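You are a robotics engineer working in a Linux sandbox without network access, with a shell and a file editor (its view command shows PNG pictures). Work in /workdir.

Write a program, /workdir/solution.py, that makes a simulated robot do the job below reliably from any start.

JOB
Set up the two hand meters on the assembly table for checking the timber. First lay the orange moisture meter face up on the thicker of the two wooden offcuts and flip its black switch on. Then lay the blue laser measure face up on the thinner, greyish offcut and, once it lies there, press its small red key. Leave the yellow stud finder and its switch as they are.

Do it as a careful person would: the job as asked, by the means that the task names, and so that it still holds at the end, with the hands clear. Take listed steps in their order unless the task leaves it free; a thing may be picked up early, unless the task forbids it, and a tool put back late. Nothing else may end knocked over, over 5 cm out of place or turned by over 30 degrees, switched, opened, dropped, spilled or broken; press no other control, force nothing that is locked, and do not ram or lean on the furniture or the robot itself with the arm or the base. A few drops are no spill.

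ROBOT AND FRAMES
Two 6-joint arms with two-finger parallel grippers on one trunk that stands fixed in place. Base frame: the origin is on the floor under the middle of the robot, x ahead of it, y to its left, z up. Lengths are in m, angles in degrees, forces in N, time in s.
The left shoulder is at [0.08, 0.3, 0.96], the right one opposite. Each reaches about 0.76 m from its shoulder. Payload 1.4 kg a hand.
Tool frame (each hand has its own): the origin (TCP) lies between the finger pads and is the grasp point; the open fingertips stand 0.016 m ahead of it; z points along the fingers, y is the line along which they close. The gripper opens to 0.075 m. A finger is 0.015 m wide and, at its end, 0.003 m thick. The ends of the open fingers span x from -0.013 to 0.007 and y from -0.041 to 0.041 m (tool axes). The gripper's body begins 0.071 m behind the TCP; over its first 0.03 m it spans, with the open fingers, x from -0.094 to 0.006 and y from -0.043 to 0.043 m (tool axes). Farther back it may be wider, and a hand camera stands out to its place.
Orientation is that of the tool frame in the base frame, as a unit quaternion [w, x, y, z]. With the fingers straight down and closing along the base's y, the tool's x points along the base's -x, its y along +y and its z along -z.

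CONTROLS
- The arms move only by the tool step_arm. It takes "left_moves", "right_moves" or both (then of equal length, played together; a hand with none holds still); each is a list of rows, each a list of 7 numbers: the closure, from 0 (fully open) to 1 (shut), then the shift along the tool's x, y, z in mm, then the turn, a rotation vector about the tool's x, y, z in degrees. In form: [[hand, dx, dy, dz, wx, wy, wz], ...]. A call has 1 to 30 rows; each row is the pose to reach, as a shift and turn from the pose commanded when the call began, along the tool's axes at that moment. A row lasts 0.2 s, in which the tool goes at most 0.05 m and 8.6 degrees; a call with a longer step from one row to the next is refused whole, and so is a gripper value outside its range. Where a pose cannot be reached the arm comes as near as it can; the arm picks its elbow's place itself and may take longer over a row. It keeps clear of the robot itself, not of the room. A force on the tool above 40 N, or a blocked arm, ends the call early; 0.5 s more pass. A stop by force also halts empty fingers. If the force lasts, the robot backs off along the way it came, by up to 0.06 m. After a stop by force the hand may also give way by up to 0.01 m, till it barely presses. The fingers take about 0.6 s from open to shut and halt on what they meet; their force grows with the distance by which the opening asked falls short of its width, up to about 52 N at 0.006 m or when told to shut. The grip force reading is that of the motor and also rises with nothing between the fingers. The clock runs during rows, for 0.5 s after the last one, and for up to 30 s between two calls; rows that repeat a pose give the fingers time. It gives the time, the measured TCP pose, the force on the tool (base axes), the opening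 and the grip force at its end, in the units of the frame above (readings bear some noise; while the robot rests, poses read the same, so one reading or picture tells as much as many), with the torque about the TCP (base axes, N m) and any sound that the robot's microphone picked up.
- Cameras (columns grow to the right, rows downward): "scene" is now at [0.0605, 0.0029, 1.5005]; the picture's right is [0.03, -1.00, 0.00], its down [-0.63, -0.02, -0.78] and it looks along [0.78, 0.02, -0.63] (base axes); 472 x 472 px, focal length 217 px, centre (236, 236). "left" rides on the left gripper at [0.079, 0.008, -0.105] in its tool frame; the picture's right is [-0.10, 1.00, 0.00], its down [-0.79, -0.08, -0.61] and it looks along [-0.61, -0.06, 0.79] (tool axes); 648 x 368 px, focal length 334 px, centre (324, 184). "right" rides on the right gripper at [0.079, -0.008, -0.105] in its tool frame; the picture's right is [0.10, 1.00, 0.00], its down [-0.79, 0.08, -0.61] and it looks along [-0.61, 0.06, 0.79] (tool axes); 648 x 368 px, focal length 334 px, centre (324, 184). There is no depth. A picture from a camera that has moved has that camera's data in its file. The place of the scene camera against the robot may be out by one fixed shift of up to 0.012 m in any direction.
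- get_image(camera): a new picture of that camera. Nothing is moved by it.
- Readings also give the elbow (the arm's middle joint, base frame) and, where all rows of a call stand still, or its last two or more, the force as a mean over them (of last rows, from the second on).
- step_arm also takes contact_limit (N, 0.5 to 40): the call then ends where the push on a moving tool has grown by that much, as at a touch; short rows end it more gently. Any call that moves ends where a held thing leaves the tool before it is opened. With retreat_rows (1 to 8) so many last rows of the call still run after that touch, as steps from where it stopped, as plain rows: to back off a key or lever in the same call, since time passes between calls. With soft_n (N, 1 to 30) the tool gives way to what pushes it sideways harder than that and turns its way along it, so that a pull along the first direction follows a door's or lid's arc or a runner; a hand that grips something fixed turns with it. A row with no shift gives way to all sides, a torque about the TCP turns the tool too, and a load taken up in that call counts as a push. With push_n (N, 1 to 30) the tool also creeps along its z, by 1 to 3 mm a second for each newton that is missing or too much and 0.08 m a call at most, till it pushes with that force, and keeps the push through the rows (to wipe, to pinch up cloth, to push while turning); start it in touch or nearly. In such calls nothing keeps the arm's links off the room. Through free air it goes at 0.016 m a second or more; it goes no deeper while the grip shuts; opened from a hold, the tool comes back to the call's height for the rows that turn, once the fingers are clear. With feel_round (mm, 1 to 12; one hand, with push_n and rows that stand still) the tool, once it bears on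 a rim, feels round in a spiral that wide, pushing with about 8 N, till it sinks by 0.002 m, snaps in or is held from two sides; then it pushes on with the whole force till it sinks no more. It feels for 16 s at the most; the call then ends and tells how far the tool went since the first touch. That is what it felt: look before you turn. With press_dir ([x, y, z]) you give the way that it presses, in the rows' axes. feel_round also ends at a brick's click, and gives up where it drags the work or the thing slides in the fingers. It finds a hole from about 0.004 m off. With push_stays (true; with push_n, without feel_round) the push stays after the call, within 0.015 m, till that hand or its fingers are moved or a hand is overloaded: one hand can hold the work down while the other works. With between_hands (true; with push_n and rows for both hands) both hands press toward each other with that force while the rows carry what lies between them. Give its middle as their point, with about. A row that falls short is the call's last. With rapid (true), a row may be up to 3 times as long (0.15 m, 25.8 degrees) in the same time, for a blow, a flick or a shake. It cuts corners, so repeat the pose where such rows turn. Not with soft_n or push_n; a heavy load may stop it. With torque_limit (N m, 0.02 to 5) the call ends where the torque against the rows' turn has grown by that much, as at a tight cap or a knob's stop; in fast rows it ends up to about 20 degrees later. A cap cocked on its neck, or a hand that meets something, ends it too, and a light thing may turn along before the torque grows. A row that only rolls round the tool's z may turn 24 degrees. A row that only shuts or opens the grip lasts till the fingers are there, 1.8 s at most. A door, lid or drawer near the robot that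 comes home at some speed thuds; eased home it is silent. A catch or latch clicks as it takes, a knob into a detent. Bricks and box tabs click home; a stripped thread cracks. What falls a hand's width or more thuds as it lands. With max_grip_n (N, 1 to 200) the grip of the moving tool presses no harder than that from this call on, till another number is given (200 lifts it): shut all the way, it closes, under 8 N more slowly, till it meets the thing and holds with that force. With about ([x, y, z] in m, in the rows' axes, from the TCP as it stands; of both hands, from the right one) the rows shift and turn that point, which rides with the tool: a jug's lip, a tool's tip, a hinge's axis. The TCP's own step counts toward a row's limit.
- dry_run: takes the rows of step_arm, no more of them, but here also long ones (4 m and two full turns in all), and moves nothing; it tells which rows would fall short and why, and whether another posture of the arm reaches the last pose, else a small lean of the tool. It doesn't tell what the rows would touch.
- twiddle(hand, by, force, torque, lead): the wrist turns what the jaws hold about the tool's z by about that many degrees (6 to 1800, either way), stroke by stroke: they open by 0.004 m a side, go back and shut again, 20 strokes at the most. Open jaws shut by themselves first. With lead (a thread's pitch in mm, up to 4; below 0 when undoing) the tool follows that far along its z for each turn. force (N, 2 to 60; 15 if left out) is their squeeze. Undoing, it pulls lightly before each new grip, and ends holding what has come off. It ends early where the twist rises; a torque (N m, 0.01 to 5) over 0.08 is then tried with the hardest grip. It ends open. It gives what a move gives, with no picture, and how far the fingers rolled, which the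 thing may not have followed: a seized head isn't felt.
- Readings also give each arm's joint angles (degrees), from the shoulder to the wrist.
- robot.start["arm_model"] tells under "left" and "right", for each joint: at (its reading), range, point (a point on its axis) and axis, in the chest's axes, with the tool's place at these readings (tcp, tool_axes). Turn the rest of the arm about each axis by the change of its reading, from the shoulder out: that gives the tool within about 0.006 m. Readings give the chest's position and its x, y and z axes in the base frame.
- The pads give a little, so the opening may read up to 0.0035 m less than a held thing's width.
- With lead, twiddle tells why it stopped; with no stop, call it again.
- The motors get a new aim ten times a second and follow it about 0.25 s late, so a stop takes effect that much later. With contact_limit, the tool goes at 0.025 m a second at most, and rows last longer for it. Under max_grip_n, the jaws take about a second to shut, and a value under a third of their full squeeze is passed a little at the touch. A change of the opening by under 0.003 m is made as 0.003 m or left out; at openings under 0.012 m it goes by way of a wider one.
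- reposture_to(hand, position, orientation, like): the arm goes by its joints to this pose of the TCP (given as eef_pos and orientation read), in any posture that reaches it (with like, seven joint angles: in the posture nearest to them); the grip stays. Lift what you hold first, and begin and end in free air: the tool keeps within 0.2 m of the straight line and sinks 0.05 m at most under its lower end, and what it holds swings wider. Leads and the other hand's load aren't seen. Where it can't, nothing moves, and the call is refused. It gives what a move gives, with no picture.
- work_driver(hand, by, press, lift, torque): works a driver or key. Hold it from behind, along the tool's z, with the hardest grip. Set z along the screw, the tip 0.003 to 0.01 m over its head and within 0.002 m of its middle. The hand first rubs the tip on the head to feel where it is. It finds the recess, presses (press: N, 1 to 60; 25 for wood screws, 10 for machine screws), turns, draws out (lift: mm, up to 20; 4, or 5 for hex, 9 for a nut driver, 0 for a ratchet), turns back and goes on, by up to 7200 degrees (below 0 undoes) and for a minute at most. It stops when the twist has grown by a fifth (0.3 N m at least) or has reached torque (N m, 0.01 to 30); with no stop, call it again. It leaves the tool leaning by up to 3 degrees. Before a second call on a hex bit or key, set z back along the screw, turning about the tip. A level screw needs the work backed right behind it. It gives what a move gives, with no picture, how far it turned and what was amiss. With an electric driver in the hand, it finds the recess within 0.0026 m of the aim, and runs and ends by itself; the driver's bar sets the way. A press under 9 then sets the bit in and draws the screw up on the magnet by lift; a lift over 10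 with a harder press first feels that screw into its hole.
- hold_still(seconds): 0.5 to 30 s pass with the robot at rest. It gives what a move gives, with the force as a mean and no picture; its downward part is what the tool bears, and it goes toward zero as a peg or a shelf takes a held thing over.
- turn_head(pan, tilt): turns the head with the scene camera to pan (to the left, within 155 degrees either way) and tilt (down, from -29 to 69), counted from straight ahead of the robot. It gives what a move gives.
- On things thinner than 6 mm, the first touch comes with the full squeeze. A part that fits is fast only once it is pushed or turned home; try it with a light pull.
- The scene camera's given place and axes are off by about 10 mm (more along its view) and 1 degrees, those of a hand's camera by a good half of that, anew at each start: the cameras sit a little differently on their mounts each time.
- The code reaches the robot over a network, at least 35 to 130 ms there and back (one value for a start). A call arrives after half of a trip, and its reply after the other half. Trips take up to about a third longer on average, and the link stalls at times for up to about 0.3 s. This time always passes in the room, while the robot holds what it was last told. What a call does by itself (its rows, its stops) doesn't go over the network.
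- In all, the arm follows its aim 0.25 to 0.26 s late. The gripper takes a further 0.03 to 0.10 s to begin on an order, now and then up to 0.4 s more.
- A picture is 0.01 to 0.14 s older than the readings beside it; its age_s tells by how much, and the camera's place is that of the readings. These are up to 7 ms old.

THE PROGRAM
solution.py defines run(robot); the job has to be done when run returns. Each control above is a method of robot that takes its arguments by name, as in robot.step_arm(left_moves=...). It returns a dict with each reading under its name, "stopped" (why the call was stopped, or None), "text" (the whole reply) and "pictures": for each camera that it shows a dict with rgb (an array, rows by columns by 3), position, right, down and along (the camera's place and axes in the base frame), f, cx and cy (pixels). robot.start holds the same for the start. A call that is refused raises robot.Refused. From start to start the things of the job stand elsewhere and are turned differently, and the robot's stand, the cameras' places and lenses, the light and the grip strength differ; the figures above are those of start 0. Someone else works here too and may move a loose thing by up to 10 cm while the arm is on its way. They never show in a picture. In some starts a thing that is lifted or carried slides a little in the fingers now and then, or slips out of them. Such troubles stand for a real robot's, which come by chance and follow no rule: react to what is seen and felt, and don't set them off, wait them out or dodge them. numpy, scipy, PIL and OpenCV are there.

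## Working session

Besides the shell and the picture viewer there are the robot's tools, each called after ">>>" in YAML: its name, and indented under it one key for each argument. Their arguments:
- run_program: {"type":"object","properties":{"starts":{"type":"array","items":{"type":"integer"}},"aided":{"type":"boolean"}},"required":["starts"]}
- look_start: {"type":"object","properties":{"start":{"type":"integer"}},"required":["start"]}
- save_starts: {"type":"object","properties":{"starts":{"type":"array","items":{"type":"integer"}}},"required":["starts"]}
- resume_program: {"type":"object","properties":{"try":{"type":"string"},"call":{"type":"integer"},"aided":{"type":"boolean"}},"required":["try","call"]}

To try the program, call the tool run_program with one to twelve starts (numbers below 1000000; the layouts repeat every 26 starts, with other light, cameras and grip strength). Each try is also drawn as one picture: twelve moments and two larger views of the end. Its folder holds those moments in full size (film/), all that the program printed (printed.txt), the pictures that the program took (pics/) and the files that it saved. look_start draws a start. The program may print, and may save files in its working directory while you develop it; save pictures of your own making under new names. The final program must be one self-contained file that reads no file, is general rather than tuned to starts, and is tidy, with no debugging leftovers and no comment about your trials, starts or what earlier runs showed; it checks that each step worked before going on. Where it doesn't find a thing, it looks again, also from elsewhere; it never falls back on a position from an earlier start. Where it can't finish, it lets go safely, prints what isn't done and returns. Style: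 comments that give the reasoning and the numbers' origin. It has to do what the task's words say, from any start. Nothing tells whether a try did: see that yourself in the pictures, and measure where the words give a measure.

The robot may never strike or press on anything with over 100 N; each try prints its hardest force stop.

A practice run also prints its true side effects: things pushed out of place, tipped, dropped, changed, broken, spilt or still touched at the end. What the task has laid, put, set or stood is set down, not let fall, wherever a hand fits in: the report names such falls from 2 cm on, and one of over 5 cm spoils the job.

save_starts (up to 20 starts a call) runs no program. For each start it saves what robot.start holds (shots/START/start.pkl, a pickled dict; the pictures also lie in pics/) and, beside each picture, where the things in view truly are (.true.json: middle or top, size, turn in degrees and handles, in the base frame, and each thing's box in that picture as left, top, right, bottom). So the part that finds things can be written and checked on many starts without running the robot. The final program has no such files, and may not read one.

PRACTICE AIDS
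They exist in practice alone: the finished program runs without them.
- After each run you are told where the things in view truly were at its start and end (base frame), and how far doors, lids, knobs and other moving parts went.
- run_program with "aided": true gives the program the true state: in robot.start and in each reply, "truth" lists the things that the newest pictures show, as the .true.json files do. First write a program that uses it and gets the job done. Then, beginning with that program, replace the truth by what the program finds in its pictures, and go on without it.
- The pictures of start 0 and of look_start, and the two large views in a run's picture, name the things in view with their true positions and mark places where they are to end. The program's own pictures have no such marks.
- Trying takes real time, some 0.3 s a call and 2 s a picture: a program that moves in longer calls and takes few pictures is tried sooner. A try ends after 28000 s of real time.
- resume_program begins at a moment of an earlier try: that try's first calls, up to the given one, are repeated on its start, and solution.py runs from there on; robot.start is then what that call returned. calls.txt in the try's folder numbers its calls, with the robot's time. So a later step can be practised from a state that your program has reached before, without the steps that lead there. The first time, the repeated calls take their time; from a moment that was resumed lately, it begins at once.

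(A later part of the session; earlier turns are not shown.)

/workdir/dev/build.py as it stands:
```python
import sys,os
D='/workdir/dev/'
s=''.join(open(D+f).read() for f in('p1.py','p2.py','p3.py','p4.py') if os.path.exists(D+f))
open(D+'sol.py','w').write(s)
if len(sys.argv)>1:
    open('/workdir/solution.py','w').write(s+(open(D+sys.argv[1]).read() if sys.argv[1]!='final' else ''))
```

>>> run_program:
  starts: [274,278,282,284]
  aided: true

```text
start 274: the program ran to its end; ended at 204 s after 98 calls; force stops 0; side effects: none; picture: runs/043_start274/film.png
truly, at the start (base frame, m): moisture meter middle [0.617, 0.046, 0.914], turned -90.0 degrees; stud offcut middle [0.676, -0.068, 0.919], turned 0.0 degrees; laser measure middle [0.559, 0.139, 0.914], turned 130.0 degrees; floor plank offcut middle [0.65, 0.328, 0.91], turned -159.0 degrees; stud finder middle [0.733, 0.19, 0.915], turned -82.0 degrees; smoke detector test button middle [0.628, -0.234, 0.94], slid to -0.0 (shut 0.0, open 0.004); smoke detector middle [0.66, -0.234, 0.918], turned -90.0 degrees; smoke detector battery cover middle [0.684, -0.234, 0.939], turned to -0.0 degrees (shut 0.0, open 110.0); dust cloth middle [0.674, 0.549, 0.902], its own corners [[0.544, 0.666, 0.901], [0.555, 0.427, 0.902], [0.797, 0.437, 0.901], [0.785, 0.672, 0.901]], 100% lying open; batteries drawer middle [0.704, -0.2, 0.7], slid to 0.0 (shut 0.0, open 0.34); dry cell middle [0.639, -0.022, 0.681], turned -90.0 degrees
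truly, at the end (base frame, m): moisture meter middle [0.653, -0.065, 0.952], turned -81.0 degrees; stud offcut middle [0.676, -0.068, 0.919], turned 0.0 degrees; moisture meter switch middle [0.631, -0.069, 0.977], turned to 48.6 degrees (shut 0.0, open 50.0); laser measure middle [0.64, 0.326, 0.934], turned 114.0 degrees; floor plank offcut middle [0.65, 0.328, 0.91], turned -159.0 degrees; laser measure m button middle [0.651, 0.331, 0.952], slid to -0.0 (shut 0.0, open 0.004); stud finder middle [0.733, 0.19, 0.915], turned -82.0 degrees; nine volt battery middle [0.621, -0.481, 0.908], turned -70.0 degrees; dust cloth middle [0.674, 0.549, 0.902], its own corners [[0.544, 0.666, 0.901], [0.555, 0.427, 0.902], [0.797, 0.437, 0.901], [0.785, 0.672, 0.901]], 100% lying open
truly, parts that move: smoke detector test button slides from 0 (shut) to 4 (open) mm: -0 at the start, -0 to -0 on the way, -0 at the end; smoke detector battery cover turns from 0 (shut) to 110 (open) degrees: -0 at the start, -0 to -0 on the way, -0 at the end; batteries drawer slides from 0 (shut) to 340 (open) mm: 0 at the start, 0 to 0 on the way, 0 at the end; moisture meter switch turns from 0 (shut) to 50 (open) degrees: -0 at the start, -0 to 48.9 on the way, 48.6 at the end; laser measure m button slides from 0 (shut) to 4 (open) mm: -0 at the start, -0 to 4 on the way, -0 at the end; stud finder switch turns from 0 (shut) to 50 (open) degrees: -0 at the start, -0 to -0 on the way, -0 at the end; bulb test board switch turns from 0 (shut) to 50 (open) degrees: -0 at the start, -0 to -0 on the way, -0 at the end; tag printer cover turns from 0 (shut) to 90 (open) degrees: -0 at the start, -0 to -0 on the way, -0 at the end

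start 278: the program ran to its end; ended at 237 s after 110 calls; force stops 0; side effects: none; picture: runs/043_start278/film.png
truly, at the start (base frame, m): moisture meter middle [0.527, 0.078, 0.914], turned 93.0 degrees; stud offcut middle [0.58, -0.043, 0.919], turned 0.0 degrees; laser measure middle [0.545, 0.184, 0.914], turned -120.0 degrees; floor plank offcut middle [0.54, 0.335, 0.91], turned 164.0 degrees; stud finder middle [0.725, 0.203, 0.915], turned -11.0 degrees; smoke detector test button middle [0.578, -0.193, 0.94], slid to -0.0 (shut 0.0, open 0.004); smoke detector middle [0.61, -0.193, 0.918], turned -90.0 degrees; nine volt battery middle [0.571, -0.481, 0.908], turned -70.0 degrees; smoke detector battery cover middle [0.634, -0.193, 0.939], turned to -0.0 degrees (shut 0.0, open 110.0); dry cell middle [0.557, -0.166, 0.681], turned -89.0 degrees; batteries drawer middle [0.654, -0.2, 0.7], slid to 0.0 (shut 0.0, open 0.34); dry cell middle [0.558, -0.093, 0.681], turned -87.0 degrees; dry cell middle [0.558, -0.023, 0.681], turned -86.0 degrees; dust cloth middle [0.624, 0.549, 0.902], its own corners [[0.494, 0.666, 0.901], [0.505, 0.427, 0.902], [0.747, 0.437, 0.901], [0.735, 0.672, 0.901]], 100% lying open; work gloves middle [0.723, -0.601, 0.913], turned -2.0 degrees
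truly, at the end (base frame, m): moisture meter middle [0.565, -0.04, 0.952], turned 91.0 degrees; stud offcut middle [0.58, -0.043, 0.919], turned 0.0 degrees; laser measure middle [0.535, 0.337, 0.934], turned -110.0 degrees; floor plank offcut middle [0.54, 0.335, 0.91], turned 164.0 degrees; laser measure m button middle [0.524, 0.341, 0.952], slid to -0.0 (shut 0.0, open 0.004); stud finder middle [0.725, 0.203, 0.915], turned -11.0 degrees; nine volt battery middle [0.571, -0.481, 0.908], turned -70.0 degrees; dust cloth middle [0.624, 0.549, 0.902], its own corners [[0.494, 0.666, 0.901], [0.505, 0.427, 0.902], [0.747, 0.437, 0.901], [0.735, 0.672, 0.901]], 100% lying open
truly, parts that move: smoke detector test button slides from 0 (shut) to 4 (open) mm: -0 at the start, -0 to -0 on the way, -0 at the end; smoke detector battery cover turns from 0 (shut) to 110 (open) degrees: -0 at the start, -0 to -0 on the way, -0 at the end; batteries drawer slides from 0 (shut) to 340 (open) mm: 0 at the start, 0 to 0 on the way, 0 at the end; moisture meter switch turns from 0 (shut) to 50 (open) degrees: -0 at the start, -0 to 50 on the way, 50 at the end; laser measure m button slides from 0 (shut) to 4 (open) mm: -0 at the start, -0 to 4 on the way, -0 at the end; stud finder switch turns from 0 (shut) to 50 (open) degrees: -0 at the start, -0 to -0 on the way, -0 at the end; bulb test board switch turns from 0 (shut) to 50 (open) degrees: -0 at the start, -0 to -0 on the way, -0 at the end; tag printer cover turns from 0 (shut) to 90 (open) degrees: -0 at the start, -0 to -0 on the way, -0 at the end
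Setback: the laser measure has been moved.

start 282: the program ran to its end; ended at 235 s after 113 calls; force stops 0; side effects: none; picture: runs/043_start282/film.png
truly, at the start (base frame, m): moisture meter middle [0.594, 0.028, 0.914], turned -55.0 degrees; stud offcut middle [0.58, -0.101, 0.919], turned 0.0 degrees; laser measure middle [0.507, 0.132, 0.914], turned -80.0 degrees; floor plank offcut middle [0.691, 0.293, 0.91], turned -143.0 degrees; stud finder middle [0.729, 0.063, 0.915], turned -179.0 degrees; smoke detector test button middle [0.578, -0.251, 0.94], slid to -0.0 (shut 0.0, open 0.004); smoke detector middle [0.61, -0.251, 0.918], turned -90.0 degrees; wire nut middle [0.536, -0.287, 0.687], turned -73.0 degrees; smoke detector battery cover middle [0.634, -0.251, 0.939], turned to -0.0 degrees (shut 0.0, open 110.0); wire nut middle [0.537, -0.325, 0.687], turned -104.0 degrees; nine volt battery middle [0.571, -0.481, 0.908], turned -70.0 degrees; dry cell middle [0.557, -0.166, 0.681], turned -89.0 degrees; batteries drawer middle [0.654, -0.2, 0.7], slid to 0.0 (shut 0.0, open 0.34); dry cell middle [0.558, -0.093, 0.681], turned -87.0 degrees; dust cloth middle [0.624, 0.549, 0.902], its own corners [[0.494, 0.666, 0.901], [0.505, 0.427, 0.902], [0.747, 0.437, 0.901], [0.735, 0.672, 0.901]], 100% lying open; dry cell middle [0.558, -0.023, 0.681], turned -86.0 degrees
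truly, at the end (base frame, m): moisture meter middle [0.605, -0.1, 0.952], turned -88.0 degrees; stud offcut middle [0.58, -0.101, 0.919], turned 0.0 degrees; moisture meter switch middle [0.583, -0.101, 0.977], turned to 49.0 degrees (shut 0.0, open 50.0); laser measure middle [0.687, 0.29, 0.934], turned -62.0 degrees; floor plank offcut middle [0.691, 0.293, 0.91], turned -143.0 degrees; laser measure m button middle [0.676, 0.284, 0.952], slid to -0.0 (shut 0.0, open 0.004); stud finder middle [0.729, 0.063, 0.915], turned -179.0 degrees; nine volt battery middle [0.571, -0.481, 0.908], turned -70.0 degrees; smoke detector test button middle [0.578, -0.251, 0.94], slid to -0.0 (shut 0.0, open 0.004); dust cloth middle [0.624, 0.549, 0.902], its own corners [[0.494, 0.666, 0.901], [0.505, 0.427, 0.902], [0.747, 0.437, 0.901], [0.735, 0.672, 0.901]], 100% lying open; smoke detector middle [0.61, -0.251, 0.918], turned -90.0 degrees; smoke detector battery cover middle [0.634, -0.251, 0.939], turned to -0.0 degrees (shut 0.0, open 110.0)
truly, parts that move: smoke detector test button slides from 0 (shut) to 4 (open) mm: -0 at the start, -0 to -0 on the way, -0 at the end; smoke detector battery cover turns from 0 (shut) to 110 (open) degrees: -0 at the start, -0 to -0 on the way, -0 at the end; batteries drawer slides from 0 (shut) to 340 (open) mm: 0 at the start, 0 to 0 on the way, 0 at the end; moisture meter switch turns from 0 (shut) to 50 (open) degrees: -0 at the start, -0 to 50 on the way, 49 at the end; laser measure m button slides from 0 (shut) to 4 (open) mm: -0 at the start, -0 to 4 on the way, -0 at the end; stud finder switch turns from 0 (shut) to 50 (open) degrees: -0 at the start, -0 to -0 on the way, -0 at the end; bulb test board switch turns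 from 0 (shut) to 50 (open) degrees: -0 at the start, -0 to -0 on the way, -0 at the end; tag printer print button slides from 0 (shut) to 4 (open) mm: -0 at the start, -0 to -0 on the way, -0 at the end

start 284: the program ran to its end; ended at 188 s after 89 calls; force stops 0; side effects: none; picture: runs/043_start284/film.png
truly, at the start (base frame, m): moisture meter middle [0.573, 0.022, 0.914], turned -83.0 degrees; stud offcut middle [0.58, -0.077, 0.919], turned 0.0 degrees; laser measure middle [0.607, 0.151, 0.914], turned -44.0 degrees; floor plank offcut middle [0.592, 0.387, 0.91], turned -7.0 degrees; stud finder middle [0.71, 0.113, 0.915], turned 0.0 degrees; smoke detector test button middle [0.578, -0.227, 0.94], slid to -0.0 (shut 0.0, open 0.004); smoke detector middle [0.61, -0.227, 0.918], turned -90.0 degrees; smoke detector battery cover middle [0.634, -0.227, 0.939], turned to -0.0 degrees (shut 0.0, open 110.0); dry cell middle [0.557, -0.116, 0.681], turned -89.0 degrees; batteries drawer middle [0.654, -0.15, 0.7], slid to 0.0 (shut 0.0, open 0.34); dry cell middle [0.558, -0.043, 0.681], turned -87.0 degrees; dust cloth middle [0.624, 0.599, 0.902], its own corners [[0.494, 0.716, 0.901], [0.505, 0.477, 0.902], [0.747, 0.487, 0.901], [0.735, 0.722, 0.901]], 100% lying open; dry cell middle [0.558, 0.027, 0.681], turned -86.0 degrees; work gloves middle [0.723, -0.551, 0.913], turned -2.0 degrees
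truly, at the end (base frame, m): moisture meter middle [0.595, -0.076, 0.952], turned -90.0 degrees; stud offcut middle [0.58, -0.077, 0.919], turned 0.0 degrees; moisture meter switch middle [0.573, -0.076, 0.977], turned to 49.8 degrees (shut 0.0, open 50.0); laser measure middle [0.591, 0.393, 0.934], turned -95.0 degrees; floor plank offcut middle [0.592, 0.387, 0.91], turned -8.0 degrees; laser measure m button middle [0.579, 0.394, 0.952], slid to -0.0 (shut 0.0, open 0.004); stud finder middle [0.71, 0.113, 0.915], turned 0.0 degrees; nine volt battery middle [0.571, -0.431, 0.908], turned -70.0 degrees; dust cloth middle [0.624, 0.599, 0.902], its own corners [[0.494, 0.716, 0.901], [0.505, 0.477, 0.902], [0.747, 0.487, 0.901], [0.735, 0.722, 0.901]], 100% lying open; smoke detector test button middle [0.578, -0.227, 0.94], slid to -0.0 (shut 0.0, open 0.004); smoke detector middle [0.61, -0.227, 0.918], turned -90.0 degrees
truly, parts that move: smoke detector test button slides from 0 (shut) to 4 (open) mm: -0 at the start, -0 to -0 on the way, -0 at the end; smoke detector battery cover turns from 0 (shut) to 110 (open) degrees: -0 at the start, -0 to -0 on the way, -0 at the end; batteries drawer slides from 0 (shut) to 340 (open) mm: 0 at the start, 0 to 0 on the way, 0 at the end; moisture meter switch turns from 0 (shut) to 50 (open) degrees: -0 at the start, -0 to 50 on the way, 49.8 at the end; laser measure m button slides from 0 (shut) to 4 (open) mm: -0 at the start, -0 to 4 on the way, -0 at the end; stud finder switch turns from 0 (shut) to 50 (open) degrees: -0 at the start, -0 to -0 on the way, -0 at the end; bulb test board switch turns from 0 (shut) to 50 (open) degrees: -0 at the start, -0 to -0 on the way, -0 at the end; tag printer print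 button slides from 0 (shut) to 4 (open) mm: -0 at the start, -0 to -0 on the way, -0 at the end
```

```bash
cd /workdir/runs && for d in 043_*; do echo $d; awk '/LEVER/{c++} c>=1&&c<=2' $d/log.txt | grep -E "look|LEVER|grip 6" | cut -c1-110 | tr -s ' ' ; grep -A0 -B1 LEVER $d/log.txt | tail -2 | cut -c1-110| tr -s ' '; done | head -60
```

```text
043_start274
 LEVER -25.0 None -0.0
 look (0.639 -0.061 0.938 y9 up 0) T[0.650 -0.064 0.952 y10 t0] E [-0. -0. -7.6] [-1.3 1.6 -0. ]
 look (0.641 -0.064 0.938 y9 up 0) T[0.650 -0.064 0.952 y10 t0] E [ 0. -0. -7.9] [-1.6 1.6 -0. ]
 #34 grip 6 -> 13.3
 #40 grip 6 -> 13.3
 #46 grip 6 -> 13.3
 #52 grip 6 -> 13.3
 look (0.646 -0.067 0.938 y8 up 0) T[0.653 -0.065 0.952 y9 t0] E [ 0. 0. -5.9] [-1. 1.6 -0. ]
 LEVER 25.0 None 48.6
 look (0.560 0.133 0.900 y-144 up 0) T[0.559 0.139 0.914 y-140 t0] E [-0. 0. -0.9] [-3. 0.2 0. ]
 look (0.558 0.133 0.900 y-143 up 0) T[0.559 0.139 0.914 y-140 t0] E [ 0. -0. -4.1] [-3. -1. -0.]
 #76 grip 68 -> 67.7
 look (0.641 0.322 0.920 y-160 up 0) T[0.641 0.326 0.934 y-156 t0] E [ 0. 0. -2.] [-3.8 -0.2 -0. ]
 look (0.640 0.323 0.920 y-159 up 0) T[0.641 0.326 0.934 y-156 t0] E [ 0. -0. -1.4] [-4.6 0.3 0. ]
 look (0.640 0.324 0.920 y-158 up 0) T[0.641 0.326 0.934 y-156 t0] E [ 0. 0. -1.8] [-4.5 0. -0. ]
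 look (0.641 0.322 0.920 y-160 up 0) T[0.640 0.326 0.934 y-156 t0] E [ 0. 0. -3.] [-3.9 -0.2 -0. ]
 look (0.646 -0.067 0.938 y8 up 0) T[0.653 -0.065 0.952 y9 t0] E [ 0. 0. -5.9] [-1. 1.6 -0. ]
 LEVER 25.0 None 48.6
043_start278
 LEVER -25.0 None -0.0
 look (0.570 -0.036 0.938 y-180 up 0) T[0.565 -0.041 0.952 y-179 t0] E [ 0. 0. -7.3] [ 0.8 2.1 -0. ]
 #34 grip 6 -> 13.3
 #40 grip 6 -> 13.4
 #46 grip 6 -> 13.3
 #52 grip 6 -> 13.4
 look (0.573 -0.038 0.938 y-178 up 0) T[0.565 -0.040 0.952 y-179 t0] E [ 0. 0. -5.] [1.1 2.5 0. ]
 LEVER 25.0 None 50.0
 look (0.544 0.192 0.900 y-25 up 0) T[0.545 0.184 0.914 y-30 t0] E [ 0. 0. -0.9] [ 3.3 -0.5 0. ]
 look (0.567 0.143 0.900 y-26 up 0) T[0.567 0.136 0.914 y-30 t0] E [ 0. -0. -1.2] [ 4.1 -0.5 -0. ]
 look (0.566 0.141 0.900 y-25 up 0) T[0.567 0.136 0.914 y-30 t0] E [-0. 0. -2.2] [ 4. -1.2 -0. ]
 look (0.565 0.138 0.900 y-26 up 0) T[0.567 0.136 0.914 y-30 t0] E [ 0. 0. -2.6] [ 4.3 -1.2 0. ]
 look (0.565 0.138 0.900 y-26 up 0) T[0.567 0.136 0.914 y-30 t0] E [-0. -0. -2.9] [ 4.3 -1.2 0. ]
 #89 grip 68 -> 67.7
 look (0.536 0.344 0.920 y-15 up 0) T[0.535 0.337 0.934 y-20 t0] E [-0. -0. -2.1] [ 4. 0.1 -0. ]
 look (0.537 0.341 0.920 y-15 up 0) T[0.535 0.337 0.934 y-20 t0] E [ 0. 0. -1.2] [ 4.3 -0. 0. ]
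 look (0.536 0.337 0.920 y-15 up 0) T[0.535 0.337 0.934 y-20 t0] E [ 0. 0. -1.2] [ 4.5 0.5 -0. ]
 look (0.537 0.344 0.920 y-15 up 0) T[0.535 0.337 0.934 y-20 t0] E [ 0. 0. -2.6] [ 4. -0.2 0. ]
 look (0.573 -0.038 0.938 y-178 up 0) T[0.565 -0.040 0.952 y-179 t0] E [ 0. 0. -5.] [1.1 2.5 0. ]
 LEVER 25.0 None 50.0
043_start282
 LEVER -25.0 None -0.0
 look (0.580 -0.098 0.938 y2 up 0) T[0.588 -0.106 0.952 y3 t0] E [ 0. 0. -11.9] [-2.6 3.6 0. ]
 look (0.580 -0.101 0.938 y2 up 0) T[0.588 -0.106 0.952 y3 t0] E [ 0. 0. -12.5] [-3.3 3.5 0. ]
 #45 grip 6 -> 13.2
 #51 grip 6 -> 13.3
 look (0.591 -0.104 0.938 y1 up 0) T[0.597 -0.105 0.952 y3 t0] E [ -0. -0. -11.8] [-2.9 3.4 -0. ]
 LEVER 13.0 None 38.5
 look (0.588 -0.097 0.938 y2 up 0) T[0.597 -0.105 0.952 y3 t0] E [ 0. 0. -12.1] [-2.9 3.4 -0. ]
 look (0.588 -0.098 0.938 y2 up 0) T[0.597 -0.105 0.952 y3 t0] E [ 0. 0. -12.4] [-3.7 3.4 0. ]
 #65 grip 6 -> 13.4
 look (0.598 -0.100 0.938 y0 up 0) T[0.605 -0.100 0.952 y2 t0] E [ 0. 0. -13.] [-3. 3.1 0. ]
 look (0.598 -0.100 0.938 y0 up 0) T[0.605 -0.100 0.952 y2 t0] E [ 0. 0. -13.] [-3. 3.1 0. ]
 LEVER 25.0 None 49.0
043_start284
 LEVER -25.0 None -0.0
 look (0.587 -0.076 0.938 y1 up 0) T[0.594 -0.076 0.952 y0 t0] E [ 0. -0. 0.6] [ 1.2 -0.4 0. ]
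 #31 grip 6 -> 13.1
 #37 grip 6 -> 13.3
 #43 grip 6 -> 13.5
```

```bash
cd /workdir/dev && mkdir -p old/v13 && cp p1.py p2.py p3.py p4.py old/v13/ && python3 build.py final && cp ../solution.py old/v13/final.py && python3 -m py_compile ../solution.py && grep -c "truth\|_LOG" ../solution.py; diff old/v12/final.py ../solution.py; md5sum ../solution.py
```

```text
0
1374c1374
< OVERRUN = 4.0     # the lever is led this far beyond its stop, to make up for the give of wrist and pads
---
> OVERRUN = 6.0     # the lever is led this far beyond its stop, to make up for the give of wrist and pads
c6e256b8bd05925c7981682438417ea9  ../solution.py
```

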